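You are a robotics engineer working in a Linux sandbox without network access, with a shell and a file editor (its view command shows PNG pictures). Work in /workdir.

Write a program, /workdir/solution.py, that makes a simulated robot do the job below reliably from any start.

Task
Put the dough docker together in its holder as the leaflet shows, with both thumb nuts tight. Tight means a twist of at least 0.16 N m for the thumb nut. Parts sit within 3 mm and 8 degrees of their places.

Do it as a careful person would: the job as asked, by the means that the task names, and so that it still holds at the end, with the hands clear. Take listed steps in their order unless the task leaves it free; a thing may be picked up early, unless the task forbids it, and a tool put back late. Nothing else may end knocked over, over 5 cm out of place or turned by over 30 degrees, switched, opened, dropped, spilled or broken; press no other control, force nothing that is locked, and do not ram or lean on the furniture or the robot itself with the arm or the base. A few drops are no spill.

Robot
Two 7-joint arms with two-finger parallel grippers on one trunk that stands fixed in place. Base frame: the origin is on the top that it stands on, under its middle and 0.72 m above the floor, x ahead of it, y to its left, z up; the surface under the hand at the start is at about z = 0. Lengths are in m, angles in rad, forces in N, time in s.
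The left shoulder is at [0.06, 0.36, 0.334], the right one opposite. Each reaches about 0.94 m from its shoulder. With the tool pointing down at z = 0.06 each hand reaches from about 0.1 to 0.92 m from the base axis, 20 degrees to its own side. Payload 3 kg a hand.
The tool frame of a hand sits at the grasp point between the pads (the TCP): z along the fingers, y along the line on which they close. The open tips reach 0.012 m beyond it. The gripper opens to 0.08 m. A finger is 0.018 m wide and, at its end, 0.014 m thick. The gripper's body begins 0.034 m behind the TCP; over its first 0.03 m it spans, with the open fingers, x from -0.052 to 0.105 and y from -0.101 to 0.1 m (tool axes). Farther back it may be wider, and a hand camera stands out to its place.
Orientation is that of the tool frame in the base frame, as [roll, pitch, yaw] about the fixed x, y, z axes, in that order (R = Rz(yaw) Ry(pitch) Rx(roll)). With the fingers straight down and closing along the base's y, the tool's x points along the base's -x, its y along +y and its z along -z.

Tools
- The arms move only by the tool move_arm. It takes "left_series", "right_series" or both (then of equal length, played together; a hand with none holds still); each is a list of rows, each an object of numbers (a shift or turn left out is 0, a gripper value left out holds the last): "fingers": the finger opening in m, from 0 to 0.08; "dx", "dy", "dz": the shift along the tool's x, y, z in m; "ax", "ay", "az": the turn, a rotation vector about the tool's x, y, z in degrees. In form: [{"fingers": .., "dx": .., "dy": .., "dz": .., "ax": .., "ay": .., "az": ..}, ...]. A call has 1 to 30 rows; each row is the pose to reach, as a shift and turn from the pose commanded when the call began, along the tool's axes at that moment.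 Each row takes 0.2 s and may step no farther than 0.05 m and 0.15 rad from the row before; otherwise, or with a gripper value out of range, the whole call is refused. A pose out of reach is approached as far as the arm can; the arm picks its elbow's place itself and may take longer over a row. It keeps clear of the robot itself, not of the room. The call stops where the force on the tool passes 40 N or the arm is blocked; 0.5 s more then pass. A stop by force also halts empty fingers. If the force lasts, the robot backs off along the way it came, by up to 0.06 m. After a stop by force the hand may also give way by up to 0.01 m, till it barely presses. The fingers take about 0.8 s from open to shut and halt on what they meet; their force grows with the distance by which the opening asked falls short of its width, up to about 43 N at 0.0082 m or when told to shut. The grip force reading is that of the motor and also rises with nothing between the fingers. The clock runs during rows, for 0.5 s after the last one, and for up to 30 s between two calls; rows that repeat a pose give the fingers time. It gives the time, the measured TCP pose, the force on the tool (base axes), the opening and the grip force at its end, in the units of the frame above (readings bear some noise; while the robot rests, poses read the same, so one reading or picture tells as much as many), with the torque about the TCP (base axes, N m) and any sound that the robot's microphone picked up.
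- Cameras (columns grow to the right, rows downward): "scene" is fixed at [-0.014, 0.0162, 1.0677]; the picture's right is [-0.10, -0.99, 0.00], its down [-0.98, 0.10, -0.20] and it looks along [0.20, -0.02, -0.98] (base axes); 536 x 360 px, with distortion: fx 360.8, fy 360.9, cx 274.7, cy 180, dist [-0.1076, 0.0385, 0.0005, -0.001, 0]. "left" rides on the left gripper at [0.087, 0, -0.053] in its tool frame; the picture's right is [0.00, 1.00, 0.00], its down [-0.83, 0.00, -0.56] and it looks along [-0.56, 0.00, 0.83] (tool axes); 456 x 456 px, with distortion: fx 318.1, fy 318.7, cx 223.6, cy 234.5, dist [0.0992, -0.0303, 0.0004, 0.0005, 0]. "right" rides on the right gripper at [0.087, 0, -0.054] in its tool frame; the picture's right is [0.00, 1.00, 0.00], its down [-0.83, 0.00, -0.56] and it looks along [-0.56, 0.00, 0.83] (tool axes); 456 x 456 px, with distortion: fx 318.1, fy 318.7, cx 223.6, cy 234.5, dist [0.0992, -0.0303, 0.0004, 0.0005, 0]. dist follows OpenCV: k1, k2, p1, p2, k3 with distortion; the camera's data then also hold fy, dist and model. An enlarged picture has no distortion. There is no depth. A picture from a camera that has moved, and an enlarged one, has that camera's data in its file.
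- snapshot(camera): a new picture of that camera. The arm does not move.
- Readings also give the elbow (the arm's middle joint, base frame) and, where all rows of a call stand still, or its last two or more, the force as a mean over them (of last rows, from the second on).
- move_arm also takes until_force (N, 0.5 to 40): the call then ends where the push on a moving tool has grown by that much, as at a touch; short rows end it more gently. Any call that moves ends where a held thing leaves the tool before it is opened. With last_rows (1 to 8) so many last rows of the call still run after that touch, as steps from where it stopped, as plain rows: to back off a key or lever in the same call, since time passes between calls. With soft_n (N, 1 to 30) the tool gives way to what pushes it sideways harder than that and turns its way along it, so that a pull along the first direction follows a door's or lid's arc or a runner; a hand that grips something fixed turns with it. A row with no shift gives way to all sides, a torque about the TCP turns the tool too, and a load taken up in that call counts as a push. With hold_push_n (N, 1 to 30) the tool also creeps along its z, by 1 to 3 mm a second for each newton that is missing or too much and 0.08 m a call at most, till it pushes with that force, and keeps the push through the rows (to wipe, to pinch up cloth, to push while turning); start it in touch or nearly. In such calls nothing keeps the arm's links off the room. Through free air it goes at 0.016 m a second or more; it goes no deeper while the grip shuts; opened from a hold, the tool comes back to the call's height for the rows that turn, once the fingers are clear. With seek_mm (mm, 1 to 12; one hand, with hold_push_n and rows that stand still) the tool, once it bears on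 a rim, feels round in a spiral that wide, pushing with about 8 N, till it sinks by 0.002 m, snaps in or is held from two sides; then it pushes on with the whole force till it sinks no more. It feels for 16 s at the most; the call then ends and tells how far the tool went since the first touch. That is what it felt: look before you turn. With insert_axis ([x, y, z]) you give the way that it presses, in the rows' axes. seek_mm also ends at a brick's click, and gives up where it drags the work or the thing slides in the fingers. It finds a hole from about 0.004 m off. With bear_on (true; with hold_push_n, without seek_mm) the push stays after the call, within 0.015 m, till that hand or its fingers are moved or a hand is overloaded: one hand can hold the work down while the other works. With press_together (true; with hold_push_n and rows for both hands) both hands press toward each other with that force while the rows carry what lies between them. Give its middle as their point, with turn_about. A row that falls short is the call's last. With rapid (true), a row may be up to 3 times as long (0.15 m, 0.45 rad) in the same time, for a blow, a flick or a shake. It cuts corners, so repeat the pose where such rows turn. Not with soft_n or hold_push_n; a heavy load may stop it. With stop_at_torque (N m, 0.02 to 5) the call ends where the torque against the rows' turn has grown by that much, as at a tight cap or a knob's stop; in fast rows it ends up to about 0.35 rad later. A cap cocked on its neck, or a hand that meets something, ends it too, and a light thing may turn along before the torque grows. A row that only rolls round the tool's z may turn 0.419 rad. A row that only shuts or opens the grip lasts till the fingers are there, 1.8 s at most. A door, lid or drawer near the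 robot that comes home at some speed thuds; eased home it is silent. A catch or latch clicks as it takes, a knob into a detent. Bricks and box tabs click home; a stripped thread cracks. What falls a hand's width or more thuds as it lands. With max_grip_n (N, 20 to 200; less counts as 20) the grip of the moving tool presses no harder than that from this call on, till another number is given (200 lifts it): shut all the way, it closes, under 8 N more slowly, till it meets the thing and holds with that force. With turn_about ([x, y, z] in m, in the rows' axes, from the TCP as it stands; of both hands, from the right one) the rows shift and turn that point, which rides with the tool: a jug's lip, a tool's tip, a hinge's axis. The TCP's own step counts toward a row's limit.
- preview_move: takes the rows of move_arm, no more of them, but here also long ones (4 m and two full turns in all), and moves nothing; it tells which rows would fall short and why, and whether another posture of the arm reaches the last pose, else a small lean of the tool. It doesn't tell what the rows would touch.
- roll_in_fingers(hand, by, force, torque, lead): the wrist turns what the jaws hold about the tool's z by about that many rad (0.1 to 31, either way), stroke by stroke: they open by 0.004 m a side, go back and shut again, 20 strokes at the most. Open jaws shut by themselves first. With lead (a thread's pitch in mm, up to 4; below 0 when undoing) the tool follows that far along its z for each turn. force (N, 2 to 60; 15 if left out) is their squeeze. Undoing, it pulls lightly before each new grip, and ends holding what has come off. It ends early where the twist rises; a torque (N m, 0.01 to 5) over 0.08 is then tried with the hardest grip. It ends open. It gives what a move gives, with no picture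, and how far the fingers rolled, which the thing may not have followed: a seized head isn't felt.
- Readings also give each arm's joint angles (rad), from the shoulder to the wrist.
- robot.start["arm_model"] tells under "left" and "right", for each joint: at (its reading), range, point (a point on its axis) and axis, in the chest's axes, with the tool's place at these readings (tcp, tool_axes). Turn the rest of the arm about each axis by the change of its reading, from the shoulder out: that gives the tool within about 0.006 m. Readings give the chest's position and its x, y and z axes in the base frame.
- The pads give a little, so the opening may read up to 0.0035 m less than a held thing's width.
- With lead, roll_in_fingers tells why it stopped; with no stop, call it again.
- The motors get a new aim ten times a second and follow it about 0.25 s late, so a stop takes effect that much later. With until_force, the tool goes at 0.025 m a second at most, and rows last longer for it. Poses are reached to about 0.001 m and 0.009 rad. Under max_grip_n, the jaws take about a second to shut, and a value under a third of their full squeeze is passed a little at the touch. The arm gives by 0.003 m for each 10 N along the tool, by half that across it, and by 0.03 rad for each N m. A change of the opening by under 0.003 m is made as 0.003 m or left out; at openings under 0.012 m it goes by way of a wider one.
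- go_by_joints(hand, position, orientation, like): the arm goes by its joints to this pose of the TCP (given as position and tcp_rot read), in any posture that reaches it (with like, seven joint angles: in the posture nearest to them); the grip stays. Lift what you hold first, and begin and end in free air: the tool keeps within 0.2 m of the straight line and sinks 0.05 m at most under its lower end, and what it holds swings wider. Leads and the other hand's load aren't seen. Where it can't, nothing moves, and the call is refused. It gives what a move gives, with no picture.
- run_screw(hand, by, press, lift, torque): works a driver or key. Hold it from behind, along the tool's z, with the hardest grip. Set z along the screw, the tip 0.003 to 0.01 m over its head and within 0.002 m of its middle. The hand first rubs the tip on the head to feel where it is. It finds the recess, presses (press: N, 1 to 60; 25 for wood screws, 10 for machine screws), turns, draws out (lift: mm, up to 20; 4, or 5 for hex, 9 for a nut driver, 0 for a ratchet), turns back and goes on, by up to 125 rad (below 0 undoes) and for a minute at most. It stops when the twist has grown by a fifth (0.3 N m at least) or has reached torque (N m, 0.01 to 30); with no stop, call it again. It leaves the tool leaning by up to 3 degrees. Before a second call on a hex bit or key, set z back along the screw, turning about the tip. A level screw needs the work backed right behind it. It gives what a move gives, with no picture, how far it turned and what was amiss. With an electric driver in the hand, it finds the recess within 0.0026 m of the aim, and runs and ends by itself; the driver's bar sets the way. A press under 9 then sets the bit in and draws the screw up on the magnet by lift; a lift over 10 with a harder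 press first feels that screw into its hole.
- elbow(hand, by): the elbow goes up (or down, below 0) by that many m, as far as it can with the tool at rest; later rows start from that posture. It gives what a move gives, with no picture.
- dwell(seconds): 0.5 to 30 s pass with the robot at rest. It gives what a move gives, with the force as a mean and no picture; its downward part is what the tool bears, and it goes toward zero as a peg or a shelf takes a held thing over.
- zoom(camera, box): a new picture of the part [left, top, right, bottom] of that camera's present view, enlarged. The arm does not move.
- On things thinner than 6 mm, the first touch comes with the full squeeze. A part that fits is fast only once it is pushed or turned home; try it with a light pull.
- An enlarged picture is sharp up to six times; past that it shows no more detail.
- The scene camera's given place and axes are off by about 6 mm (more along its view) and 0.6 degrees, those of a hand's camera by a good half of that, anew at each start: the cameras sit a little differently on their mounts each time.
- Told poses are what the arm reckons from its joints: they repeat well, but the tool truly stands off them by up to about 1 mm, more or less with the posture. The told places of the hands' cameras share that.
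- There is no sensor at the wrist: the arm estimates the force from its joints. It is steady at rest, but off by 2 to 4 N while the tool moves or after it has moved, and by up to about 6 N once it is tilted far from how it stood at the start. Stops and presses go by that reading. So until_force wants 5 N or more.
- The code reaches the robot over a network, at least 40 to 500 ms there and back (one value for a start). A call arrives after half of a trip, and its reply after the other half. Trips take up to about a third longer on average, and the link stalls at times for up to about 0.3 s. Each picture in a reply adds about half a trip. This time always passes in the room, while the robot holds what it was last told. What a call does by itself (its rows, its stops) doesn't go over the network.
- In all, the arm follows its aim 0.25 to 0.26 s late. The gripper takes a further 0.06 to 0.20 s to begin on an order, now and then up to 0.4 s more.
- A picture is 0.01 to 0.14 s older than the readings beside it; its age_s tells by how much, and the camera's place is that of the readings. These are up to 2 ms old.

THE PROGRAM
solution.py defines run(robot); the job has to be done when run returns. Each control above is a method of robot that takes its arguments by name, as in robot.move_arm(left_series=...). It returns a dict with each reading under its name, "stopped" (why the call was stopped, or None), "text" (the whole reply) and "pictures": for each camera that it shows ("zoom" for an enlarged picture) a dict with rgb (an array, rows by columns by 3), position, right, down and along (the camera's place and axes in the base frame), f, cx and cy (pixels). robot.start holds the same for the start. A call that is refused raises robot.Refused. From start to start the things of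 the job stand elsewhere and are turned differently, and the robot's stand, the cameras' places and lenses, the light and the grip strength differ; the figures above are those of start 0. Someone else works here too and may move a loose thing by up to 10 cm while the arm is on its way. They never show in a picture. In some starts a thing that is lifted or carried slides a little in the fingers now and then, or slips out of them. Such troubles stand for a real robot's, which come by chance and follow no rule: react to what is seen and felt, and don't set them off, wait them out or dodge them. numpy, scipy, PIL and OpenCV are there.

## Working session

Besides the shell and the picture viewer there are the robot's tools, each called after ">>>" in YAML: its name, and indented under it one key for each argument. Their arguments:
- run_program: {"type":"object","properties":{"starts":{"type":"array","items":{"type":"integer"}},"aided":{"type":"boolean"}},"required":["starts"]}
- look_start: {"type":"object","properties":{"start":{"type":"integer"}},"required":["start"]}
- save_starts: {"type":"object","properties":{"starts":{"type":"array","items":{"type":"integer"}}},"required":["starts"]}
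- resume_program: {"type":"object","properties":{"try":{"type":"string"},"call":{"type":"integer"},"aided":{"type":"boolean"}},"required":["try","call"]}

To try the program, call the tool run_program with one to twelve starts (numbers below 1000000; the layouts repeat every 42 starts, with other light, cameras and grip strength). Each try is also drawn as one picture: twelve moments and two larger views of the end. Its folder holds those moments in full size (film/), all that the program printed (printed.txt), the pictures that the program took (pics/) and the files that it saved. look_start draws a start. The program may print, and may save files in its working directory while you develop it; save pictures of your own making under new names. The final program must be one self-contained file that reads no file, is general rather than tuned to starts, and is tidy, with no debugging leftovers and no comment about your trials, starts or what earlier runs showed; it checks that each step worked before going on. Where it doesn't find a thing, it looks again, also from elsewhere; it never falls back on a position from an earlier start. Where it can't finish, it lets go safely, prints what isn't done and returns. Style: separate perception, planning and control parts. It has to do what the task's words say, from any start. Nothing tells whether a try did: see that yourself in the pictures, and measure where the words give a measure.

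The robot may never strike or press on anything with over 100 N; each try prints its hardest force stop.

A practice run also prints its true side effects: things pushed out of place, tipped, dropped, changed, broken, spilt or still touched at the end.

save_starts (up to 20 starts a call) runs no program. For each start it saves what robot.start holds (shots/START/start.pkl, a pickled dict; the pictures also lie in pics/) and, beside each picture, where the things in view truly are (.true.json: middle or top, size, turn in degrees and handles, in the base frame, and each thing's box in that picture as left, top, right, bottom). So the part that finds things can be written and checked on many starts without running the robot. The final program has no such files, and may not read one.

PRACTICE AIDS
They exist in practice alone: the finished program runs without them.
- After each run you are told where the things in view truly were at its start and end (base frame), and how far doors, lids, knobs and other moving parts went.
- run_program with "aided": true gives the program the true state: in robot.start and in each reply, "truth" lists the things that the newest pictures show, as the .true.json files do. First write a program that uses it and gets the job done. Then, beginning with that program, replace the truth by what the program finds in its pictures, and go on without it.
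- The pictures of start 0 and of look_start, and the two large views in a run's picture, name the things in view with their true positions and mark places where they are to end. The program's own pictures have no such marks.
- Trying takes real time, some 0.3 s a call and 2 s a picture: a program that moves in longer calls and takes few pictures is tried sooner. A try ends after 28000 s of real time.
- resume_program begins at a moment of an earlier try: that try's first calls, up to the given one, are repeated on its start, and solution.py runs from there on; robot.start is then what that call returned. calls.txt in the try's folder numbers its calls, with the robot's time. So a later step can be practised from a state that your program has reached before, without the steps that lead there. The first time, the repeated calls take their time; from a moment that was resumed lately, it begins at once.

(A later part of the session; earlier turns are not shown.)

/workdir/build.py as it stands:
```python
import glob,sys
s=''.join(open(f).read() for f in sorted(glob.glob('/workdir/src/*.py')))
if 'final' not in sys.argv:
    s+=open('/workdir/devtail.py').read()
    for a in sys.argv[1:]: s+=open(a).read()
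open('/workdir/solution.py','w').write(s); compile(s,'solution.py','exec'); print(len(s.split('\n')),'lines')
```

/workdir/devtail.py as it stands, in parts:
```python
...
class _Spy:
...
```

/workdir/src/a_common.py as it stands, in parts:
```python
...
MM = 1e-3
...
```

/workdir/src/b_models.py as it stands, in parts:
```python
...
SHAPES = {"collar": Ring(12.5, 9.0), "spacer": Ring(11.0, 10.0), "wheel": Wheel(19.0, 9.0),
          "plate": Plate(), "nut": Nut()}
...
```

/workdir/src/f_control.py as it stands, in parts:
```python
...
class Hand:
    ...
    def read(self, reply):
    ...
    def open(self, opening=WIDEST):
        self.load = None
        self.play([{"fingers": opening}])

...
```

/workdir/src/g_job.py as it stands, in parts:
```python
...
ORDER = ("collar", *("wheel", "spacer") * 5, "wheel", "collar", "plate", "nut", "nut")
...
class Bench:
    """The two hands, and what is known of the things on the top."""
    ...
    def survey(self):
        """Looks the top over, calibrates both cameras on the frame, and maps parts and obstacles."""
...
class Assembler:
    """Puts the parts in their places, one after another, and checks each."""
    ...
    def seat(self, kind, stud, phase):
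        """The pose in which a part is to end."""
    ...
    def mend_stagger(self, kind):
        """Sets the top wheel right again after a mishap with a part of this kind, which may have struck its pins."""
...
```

View /tmp/a.png

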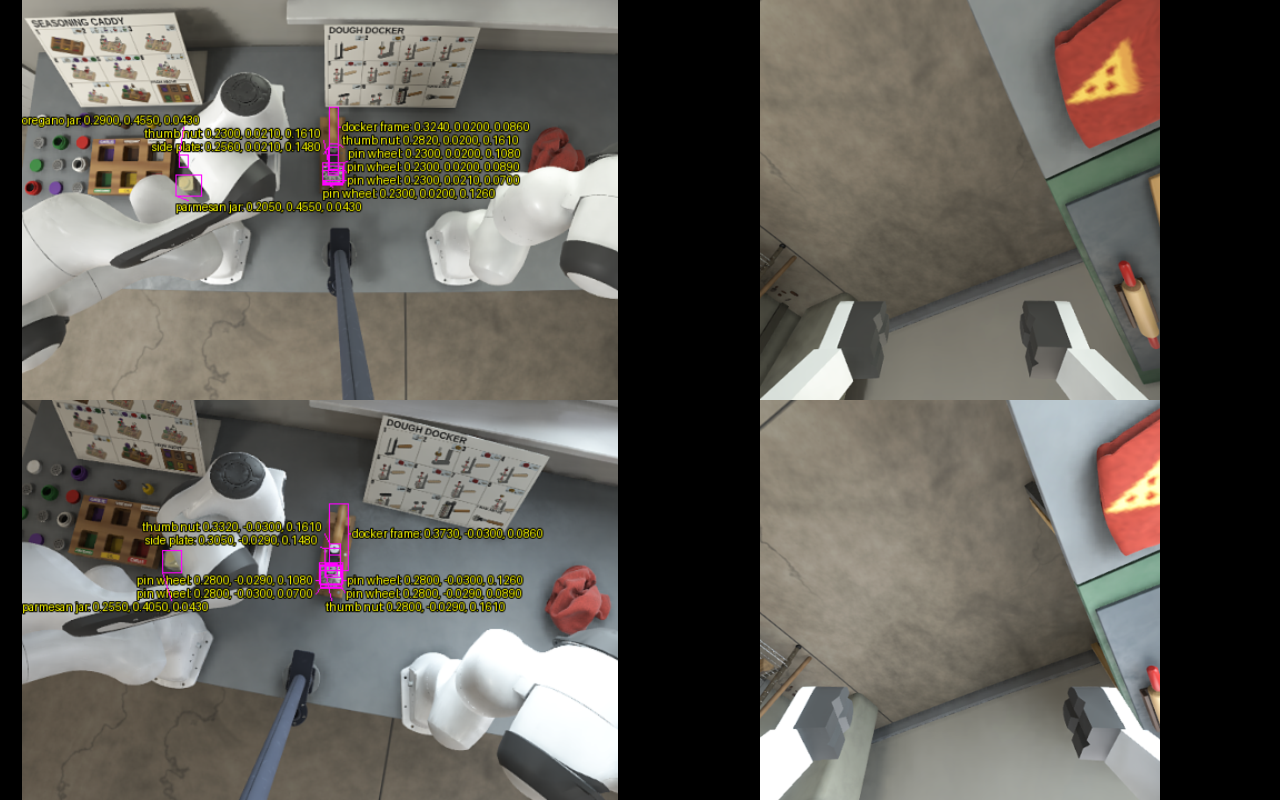

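```bash
cd /workdir; cat hook_r.py; sed -n 80,140p devtail.py; sed -n 276,304p runs/040_start80/calls.txt | tr '\n' ';'
```

```text
import re as _re, json as _js
def run(robot):
    cfg = _js.load(open("/workdir/resume.json")); spy = _Spy(robot); now = robot.start
    spy.start = _pk.load(open("/workdir/shots/%d/start.pkl" % cfg["start"], "rb"))
    b = Bench(spy); a = Assembler(b); log = open("/workdir/runs/%s/dev.log" % cfg["run"]).read()
    for side, t, r, f, y in _re.findall(r'calibrate_camera (\w+) \[(.*?)\] \[(.*?)\] frame \[(.*?)\] y(\S+)', log):
        b.hands[side].mount = Pose(np.array(t.split(), float) * MM, turn(np.array(r.split(), float) * DEG))
        b.frame = upright(np.array(f.split(','), float) * MM, float(y) * DEG); b.hands[side].tip_height = b.frame.t[2]
    b.columns = cKDTree(_pk.load(open("/workdir/runs/%s/bench.pkl" % cfg["run"], "rb"))["columns"])
    for side, h in b.hands.items():
        h.read(now); h.room = Room(wall_blocks(b.frame), b.columns)
        m = margin_at_studs(h.model, Pose(b.frame.t, pointing_down(0))); b.strain[side] = shortfall(m, 0.2) if m > 0 else 2.0
        if not h.is_at(h.parking, 0.05, 0.3): b.active = side
    for kind in ORDER[:cfg["done"]]: b.stack_depth -= SHAPES[kind].height * MM
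    b.to_do = list(ORDER[cfg["done"]:])
    try:
        a.assemble()
    except Exception:
        dlog(_tb.format_exc()); print(_tb.format_exc()[-900:])
    a.clear_hands()
def _twist(self, o):
    t = _twist0(self, o); dlog("twist %.2f" % t); return t
Hand.let_go_twist = _twist
_note0 = Bench.note
def _note(self, seen):
    old = list(self.parts); r = _note0(self, seen)
    if r and old: dlog("news", [(p.kind, round(p.score, 2), _p(p.pose)) for p in self.parts if p not in old], "gone", [(p.kind, _p(p.pose)) for p in old if p not in self.parts])
    return r
Bench.note = _note
_swing0 = Hand.swing
def _swing(self, pose, like, halvings=2):
    t = self.model.forward(np.linspace(self.angles, like, 21))[0]; d = t[-1] - t[0]
    off = np.linalg.norm((t - t[0]) - np.outer(np.clip((t - t[0]) @ d / max(d @ d, 1e-9), 0, 1), d), axis=1).max(); sink = min(t[0, 2], t[-1, 2]) - t[:, 2].min()
    if off > 0.17 or sink > 0.04: dlog("WIDE swing off %.2f sink %.3f" % (off, sink))
    r = _swing0(self, pose, like, halvings)
    if r and np.abs(self.angles - like).max() > 0.5: dlog("OTHER posture", np.round(like, 2).tolist())
    return r
Hand.swing = _swing
_run0 = run
def run(robot):
    try: _run0(_Spy(robot))
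    except Exception:
        dlog(_tb.format_exc()); print(_tb.format_exc()[-900:])
def _tbk(cls, name):
    f = getattr(cls, name)
    def g(self, *a, **k):
        try: return f(self, *a, **k)
        except GaveUp: raise
        except Exception:
            dlog(_tb.format_exc()); print(_tb.format_exc()[-900:]); raise
    setattr(cls, name, g)
_tbk(Bench, "survey"); _tbk(Assembler, "assemble")
276 491.8 s move_arm;277 492.0 s zoom;278 492.4 s zoom;279 494.3 s move_arm;280 498.3 s go_by_joints;281 498.5 s zoom;282 504.2 s move_arm;283 504.4 s zoom;284 506.8 s move_arm;285 508.3 s move_arm;286 510.4 s move_arm;287 514.4 s go_by_joints;288 514.6 s zoom;289 515.0 s zoom;290 517.6 s move_arm;291 519.1 s move_arm;292 520.2 s move_arm;293 520.5 s zoom;294 522.2 s move_arm;295 523.9 s go_by_joints;296 524.1 s zoom;297 526.6 s go_by_joints;298 526.9 s zoom;299 527.5 s zoom;300 530.7 s go_by_joints;301 530.9 s zoom;302 536.6 s move_arm;303 536.9 s zoom;304 539.2 s move_arm;
```

>>> save_starts:
  starts: [80]

```text
shots/80: start.pkl, pics/000_scene.true.json, pics/000_right.true.json, pics/000_left.true.json
```

```bash
cd /workdir; cat > hook_s.py <<'E'

def _wheels(robot, tag):
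    seen = {}
    for cam in ("left", "right", "scene"):
        for t in robot.snapshot(camera=cam).get("truth") or []:
            if "wheel" in t.get("name", "") or "spacer" in t.get("name", "") or "collar" in t.get("name", ""):
                seen[str(t.get("centre", t.get("middle")))] = t
    print(tag, [(t["name"][-6:], t.get("centre"), {k: v for k, v in t.items() if k in ("turn", "turned", "yaw", "yaw_deg", "turn_deg")}) for t in seen.values() if t.get("centre", [0, 0, 1])[2] > 0.015])
def run(robot):
    now = robot.start
    if now["time_s"] > 900:
        _wheels(robot, "end"); return
    spy = _Spy(robot); spy.start = _pk.load(open("/workdir/shots/80/start.pkl", "rb"))
    try:
        _wheels(robot, "after the slip")
        b = Bench(spy); a = Assembler(b)
        for h in b.hands.values(): h.read(now)
        b.active = "left"; b.to_do = list(ORDER[7:])
        b.stack_depth -= sum(SHAPES[k].height for k in ORDER[:7]) * MM
        b.survey()
        b.stack_depth += 0.019; a.wheel_seat = a.seat("wheel", 0, 0.0); b.stack_depth -= 0.019
        _wheels(robot, "before mending")
        a.mend_stagger("wheel")
        _wheels(robot, "after mending")
    except Exception:
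        print(_tb.format_exc()[-1200:])
E
python3 build.py hook_s.py; python3 -c "
import json;print(json.load(open('/workdir/shots/80/pics/000_scene.true.json'))[:1] if isinstance(json.load(open('/workdir/shots/80/pics/000_scene.true.json')),list) else str(json.load(open('/workdir/shots/80/pics/000_scene.true.json')))[:400])"
```

```text
2460 lines
{'time_s': 0.0, 'things': [{'name': 'brass collar', 'centre': [0.326, -0.157, 0.005], 'size': [0.025, 0.025, 0.009], 'yaw': 41.0, 'tilt': 0, 'foot_top_z': [0.0, 0.009], 'box': [307, 195, 313, 202]}, {'name': 'pin wheel', 'centre': [0.495, 0.052, 0.005], 'size': [0.058, 0.058, 0.009], 'yaw': 148.0, 'tilt': 0, 'foot_top_z': [0.0, 0.009], 'box': [262, 145, 276, 157]}, {'name': 'red spacer', 'centre':
```

>>> resume_program:
  try: "040_start80"
  call: 299
  aided: true

```text
start 80: the program ran to its end; ended at 686 s after 101 calls; force stops 0; side effects: none; picture: runs/043_start80/film.png
truly, at the start (base frame, m): brass collar middle [0.326, -0.157, 0.005], turned 41.0 degrees; pin wheel middle [0.495, 0.052, 0.005], turned 148.0 degrees; red spacer middle [0.189, -0.005, 0.005], turned 2.0 degrees; pin wheel middle [0.191, 0.213, 0.005], turned 116.0 degrees; red spacer middle [0.19, -0.097, 0.005], turned 84.0 degrees; pin wheel middle [0.473, -0.11, 0.005], turned -101.0 degrees; red spacer middle [0.352, -0.289, 0.005], turned 6.0 degrees; pin wheel middle [0.396, 0.108, 0.005], turned 2.0 degrees; red spacer middle [0.385, -0.215, 0.005], turned 21.0 degrees; pin wheel middle [0.609, 0.109, 0.005], turned -130.0 degrees; red spacer middle [0.296, -0.385, 0.005], turned -50.0 degrees; pin wheel middle [0.191, 0.112, 0.005], turned -124.0 degrees; brass collar middle [0.142, -0.041, 0.005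], turned -54.0 degrees; side plate middle [0.423, -0.309, 0.005], turned 178.0 degrees; thumb nut middle [0.311, -0.092, 0.008], turned -49.0 degrees; thumb nut middle [0.223, -0.228, 0.008], turned -42.0 degrees
truly, at the end (base frame, m): pin wheel middle [0.239, -0.173, 0.005], turned -138.0 degrees; pin wheel middle [0.191, 0.213, 0.005], turned 116.0 degrees; pin wheel middle [0.28, -0.03, 0.07], turned -63.0 degrees; pin wheel middle [0.28, -0.029, 0.051], turned -44.0 degrees; red spacer middle [0.28, -0.03, 0.08], turned 18.0 degrees; pin wheel middle [0.609, 0.109, 0.005], turned -130.0 degrees; pin wheel middle [0.28, -0.029, 0.033], turned -121.0 degrees; thumb nut middle [0.311, -0.092, 0.008], turned -49.0 degrees; docker frame middle [0.373, -0.03, 0.086], turned -90.0 degrees; chilli jar middle [0.255, 0.32, 0.043], turned -92.0 degrees; garlic jar middle [0.34, 0.32, 0.043], turned -88.0 degrees; oil cruet middle [0.425, 0.32, 0.063], turned -85.0 degrees; parmesan jar middle [0.255, 0.405, 0.043], turned -84.0 degrees; oregano jar middle [0.34, 0.405, 0.043], turned -96.0 degrees
truly, parts that move: left window handle turns from 0 (shut) to 90 (open) degrees: 0 at the start, 0 to 0 on the way, 0 at the end
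after the slip [('collar', [0.28, -0.029, 0.024], {'yaw': -7.0}), ('spacer', [0.28, -0.029, 0.042], {'yaw': 24.0}), ('spacer', [0.28, -0.029, 0.061], {'yaw': 91.0}), (' wheel', [0.28, -0.029, 0.07], {'yaw': -72.0}), (' wheel', [0.28, -0.029, 0.051], {'yaw': -44.0}), ('spacer', [0.28, -0.03, 0.08], {'yaw': 9.0}), (' wheel', [0.28, -0.029, 0.033], {'yaw': -122.0})]
before mending [(' wheel', [0.28, -0.029, 0.07], {'yaw': -72.0}), (' wheel', [0.28, -0.029, 0.051], {'yaw': -44.0}), ('spacer', [0.28, -0.03, 0.08], {'yaw': 9.0}), (' wheel', [0.28, -0.029, 0.033], {'yaw': -122.0})]
after mending [(' wheel', [0.28, -0.03, 0.07], {'yaw': -63.0}), (' wheel', [0.28, -0.029, 0.051], {'yaw': -44.0}), ('spacer', [0.28, -0.03, 0.08], {'yaw': 18.0}), (' wheel', [0.28, -0.029, 0.033], {'yaw': -121.0})]
```

>>> resume_program:
  try: "041_start87"
  call: 739
  aided: true

```text
start 87: the program ran to its end; ended at 1095 s after 3 calls; force stops 0; side effects: none; picture: runs/044_start87/film.png
truly, at the start (base frame, m): brass collar middle [0.313, -0.146, 0.005], turned -124.0 degrees; pin wheel middle [0.108, 0.035, 0.005], turned -16.0 degrees; red spacer middle [0.108, 0.131, 0.005], turned 166.0 degrees; pin wheel middle [0.066, 0.2, 0.005], turned 93.0 degrees; red spacer middle [0.213, -0.046, 0.005], turned 118.0 degrees; pin wheel middle [0.258, 0.171, 0.005], turned 105.0 degrees; red spacer middle [0.259, -0.241, 0.005], turned -108.0 degrees; pin wheel middle [0.298, 0.272, 0.005], turned -64.0 degrees; red spacer middle [0.361, 0.173, 0.005], turned 135.0 degrees; pin wheel middle [0.447, 0.128, 0.005], turned 37.0 degrees; red spacer middle [0.251, -0.151, 0.005], turned -104.0 degrees; pin wheel middle [0.605, 0.164, 0.005], turned -93.0 degrees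; brass collar middle [0.174, 0.128, 0.005], turned 24.0 degrees; side plate middle [0.385, -0.123, 0.005], turned -12.0 degrees; thumb nut middle [0.123, -0.09, 0.008], turned -22.0 degrees; thumb nut middle [0.38, -0.21, 0.008], turned 69.0 degrees
truly, at the end (base frame, m): brass collar middle [0.23, 0.02, 0.135], turned -124.0 degrees; pin wheel middle [0.23, 0.021, 0.032], turned 149.0 degrees; pin wheel middle [0.23, 0.021, 0.07], turned -32.0 degrees; pin wheel middle [0.23, 0.021, 0.051], turned 74.0 degrees; pin wheel middle [0.23, 0.02, 0.089], turned -165.0 degrees; pin wheel middle [0.23, 0.02, 0.108], turned 87.0 degrees; pin wheel middle [0.23, 0.02, 0.126], turned -76.0 degrees; side plate middle [0.256, 0.021, 0.148], turned 89.0 degrees; thumb nut middle [0.282, 0.02, 0.161], turned -7.0 degrees; thumb nut middle [0.23, 0.021, 0.161], turned 40.0 degrees; docker frame middle [0.324, 0.02, 0.086], turned -90.0 degrees; parmesan jar middle [0.205, 0.455, 0.043], turned -84.0 degrees
end [('collar', [0.23, 0.02, 0.135], {'yaw': -124.0}), (' wheel', [0.23, 0.021, 0.032], {'yaw': 149.0}), ('spacer', [0.23, 0.02, 0.061], {'yaw': 91.0}), (' wheel', [0.23, 0.021, 0.07], {'yaw': -32.0}), ('spacer', [0.23, 0.021, 0.042], {'yaw': -159.0}), (' wheel', [0.23, 0.021, 0.051], {'yaw': 74.0}), ('spacer', [0.23, 0.02, 0.117], {'yaw': -112.0}), (' wheel', [0.23, 0.02, 0.089], {'yaw': -165.0}), ('spacer', [0.23, 0.021, 0.098], {'yaw': 134.0}), (' wheel', [0.23, 0.02, 0.108], {'yaw': 87.0}), ('spacer', [0.23, 0.02, 0.079], {'yaw': -105.0}), (' wheel', [0.23, 0.02, 0.126], {'yaw': -76.0}), ('collar', [0.23, 0.021, 0.024], {'yaw': -52.0})]
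```

>>> resume_program:
  try: "041_start94"
  call: 817
  aided: true

```text
start 94: the program ran to its end; ended at 1487 s after 3 calls; force stops 0; side effects: none; picture: runs/045_start94/film.png
truly, at the start (base frame, m): brass collar middle [0.115, -0.02, 0.005], turned 43.0 degrees; pin wheel middle [0.62, 0.005, 0.005], turned -164.0 degrees; red spacer middle [0.305, -0.09, 0.005], turned 28.0 degrees; pin wheel middle [0.148, 0.236, 0.005], turned 68.0 degrees; red spacer middle [0.152, 0.062, 0.005], turned 61.0 degrees; pin wheel middle [0.29, 0.075, 0.005], turned -118.0 degrees; red spacer middle [0.124, -0.102, 0.005], turned -121.0 degrees; pin wheel middle [0.398, 0.212, 0.005], turned 134.0 degrees; red spacer middle [0.199, -0.291, 0.005], turned -86.0 degrees; pin wheel middle [0.43, 0.086, 0.005], turned 160.0 degrees; red spacer middle [0.311, -0.163, 0.005], turned 89.0 degrees; pin wheel middle [0.199, -0.123, 0.005], turned -27.0 degrees; brass collar middle [0.275, 0.153, 0.005], turned -143.0 degrees; side plate middle [0.371, -0.133, 0.005], turned 20.0 degrees; thumb nut middle [0.066, -0.124, 0.008], turned -145.0 degrees; thumb nut middle [0.307, -0.264, 0.008], turned 44.0 degrees
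truly, at the end (base frame, m): brass collar middle [0.28, -0.029, 0.135], turned -3.0 degrees; pin wheel middle [0.28, -0.03, 0.126], turned -166.0 degrees; pin wheel middle [0.28, -0.029, 0.108], turned -31.0 degrees; pin wheel middle [0.28, -0.029, 0.032], turned -60.0 degrees; pin wheel middle [0.28, -0.029, 0.089], turned 45.0 degrees; pin wheel middle [0.28, -0.03, 0.07], turned -121.0 degrees; pin wheel middle [0.28, -0.029, 0.051], turned -46.0 degrees; side plate middle [0.305, -0.029, 0.148], turned -90.0 degrees; thumb nut middle [0.28, -0.029, 0.161], turned -158.0 degrees; thumb nut middle [0.332, -0.03, 0.161], turned 20.0 degrees; docker frame middle [0.373, -0.03, 0.086], turned -90.0 degrees; parmesan jar middle [0.255, 0.405, 0.043], turned -84.0 degrees
end [('collar', [0.28, -0.029, 0.135], {'yaw': -3.0}), (' wheel', [0.28, -0.03, 0.126], {'yaw': -166.0}), ('spacer', [0.28, -0.03, 0.098], {'yaw': 177.0}), (' wheel', [0.28, -0.029, 0.108], {'yaw': -31.0}), ('spacer', [0.279, -0.029, 0.061], {'yaw': 75.0}), (' wheel', [0.28, -0.029, 0.032], {'yaw': -60.0}), ('spacer', [0.28, -0.03, 0.079], {'yaw': 29.0}), (' wheel', [0.28, -0.029, 0.089], {'yaw': 45.0}), ('spacer', [0.28, -0.03, 0.117], {'yaw': -69.0}), (' wheel', [0.28, -0.03, 0.07], {'yaw': -121.0}), ('spacer', [0.28, -0.029, 0.042], {'yaw': 44.0}), (' wheel', [0.28, -0.029, 0.051], {'yaw': -46.0}), ('collar', [0.279, -0.029, 0.024], {'yaw': -150.0})]
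```

```bash
cd /workdir && python3 build.py final; cmp solution.py sol_041.py && echo same_as_sol_041; cmp solution.py runs/041_start86/solution.py && echo same_as_run_041; wc -l solution.py; python3 -m py_compile solution.py && echo compiles; grep -nE "open\(|truth|pickle|imwrite|np\.load|np\.save|hook" solution.py | head -20; ls runs | tail -20
```

```text
2323 lines
same_as_sol_041
same_as_run_041
2322 solution.py
compiles
1551:    def open(self, opening=WIDEST):
1584:        self.open(opening)
1672:            hand.open()
1910:            hand.open()
1947:            hand.open()
1987:            hand.open(grasp.opening)
2000:            hand.open(reach.opening)
2010:                hand.open(reach.opening)
2031:                hand.open(rest.opening)
2135:                hand.open(WIDTHS[kind] + SPARE_OPENING)
2180:                hand.open()
2212:            hand.open()
2221:        hand.open()
2256:                hand.open(opening)
2305:                hand.open(min(hand.width + SPARE_OPENING, WIDEST))
040_start79
040_start80
040_start81
040_start82
040_start83
040_start84
040_start85
041_start86
041_start87
041_start88
041_start89
041_start90
041_start91
041_start92
041_start93
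041_start94
041_start95
043_start80
044_start87
045_start94
```

```bash
cd /workdir && head -30 solution.py; echo ...; grep -nEi "start [0-9]|trial|earlier run|debug|todo|batch" solution.py | head; awk 'length>120' solution.py | wc -l; for s in 86 87 88 89 90 91 92 93 94 95; do echo "== $s"; tail -n 4 runs/041_start$s/printed.txt | cut -c1-200; done
```

```text
"""Puts the dough docker together in its holder and tightens its two thumb nuts.

The file has four parts: perception (what the hand cameras show), planning (which hand goes
where, clear of what), control (the calls to the robot) and the job itself.
Lengths are in metres and angles in radians unless a name or a comment says otherwise.
"""
from copy import copy
from dataclasses import dataclass, replace
from functools import cached_property

import cv2
import numpy as np
from scipy.optimize import least_squares
from scipy.spatial import cKDTree
from scipy.spatial.transform import Rotation

MM = 1e-3
DEG = np.pi / 180
UP = np.array([0.0, 0.0, 1.0])
SIDES = ("left", "right")


def turn(vector):
    """The rotation matrix of a rotation vector."""
    return cv2.Rodrigues(np.asarray(vector, float))[0]


def turn_vector(matrix):
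    return Rotation.from_matrix(matrix).as_rotvec()

...
0
== 86
A nut is tight with 0.22 N m.
A nut is tight with 0.18 N m.
== 87
A nut is tight with 0.32 N m.
A nut is tight with 0.24 N m.
== 88
A nut is tight with 0.29 N m.
A nut is tight with 0.26 N m.
== 89
A nut is tight with 0.17 N m.
A nut is tight with 0.21 N m.
== 90
the wheel slipped out of the left hand
the wheel slipped out of the left hand
A nut is tight with 0.28 N m.
A nut is tight with 0.23 N m.
== 91
A nut is tight with 0.17 N m.
A nut is tight with 0.20 N m.
== 92
the wheel slipped out of the right hand
Not done, because no wheel could be picked up. Still to do: wheel, collar, plate, nut, nut.
== 93
A nut is tight with 0.32 N m.
A nut is tight with 0.28 N m.
== 94
A nut is tight with 0.27 N m.
A nut is tight with 0.24 N m.
== 95
the collar slipped out of the left hand
A nut is tight with 0.25 N m.
A nut is tight with 0.24 N m.
```

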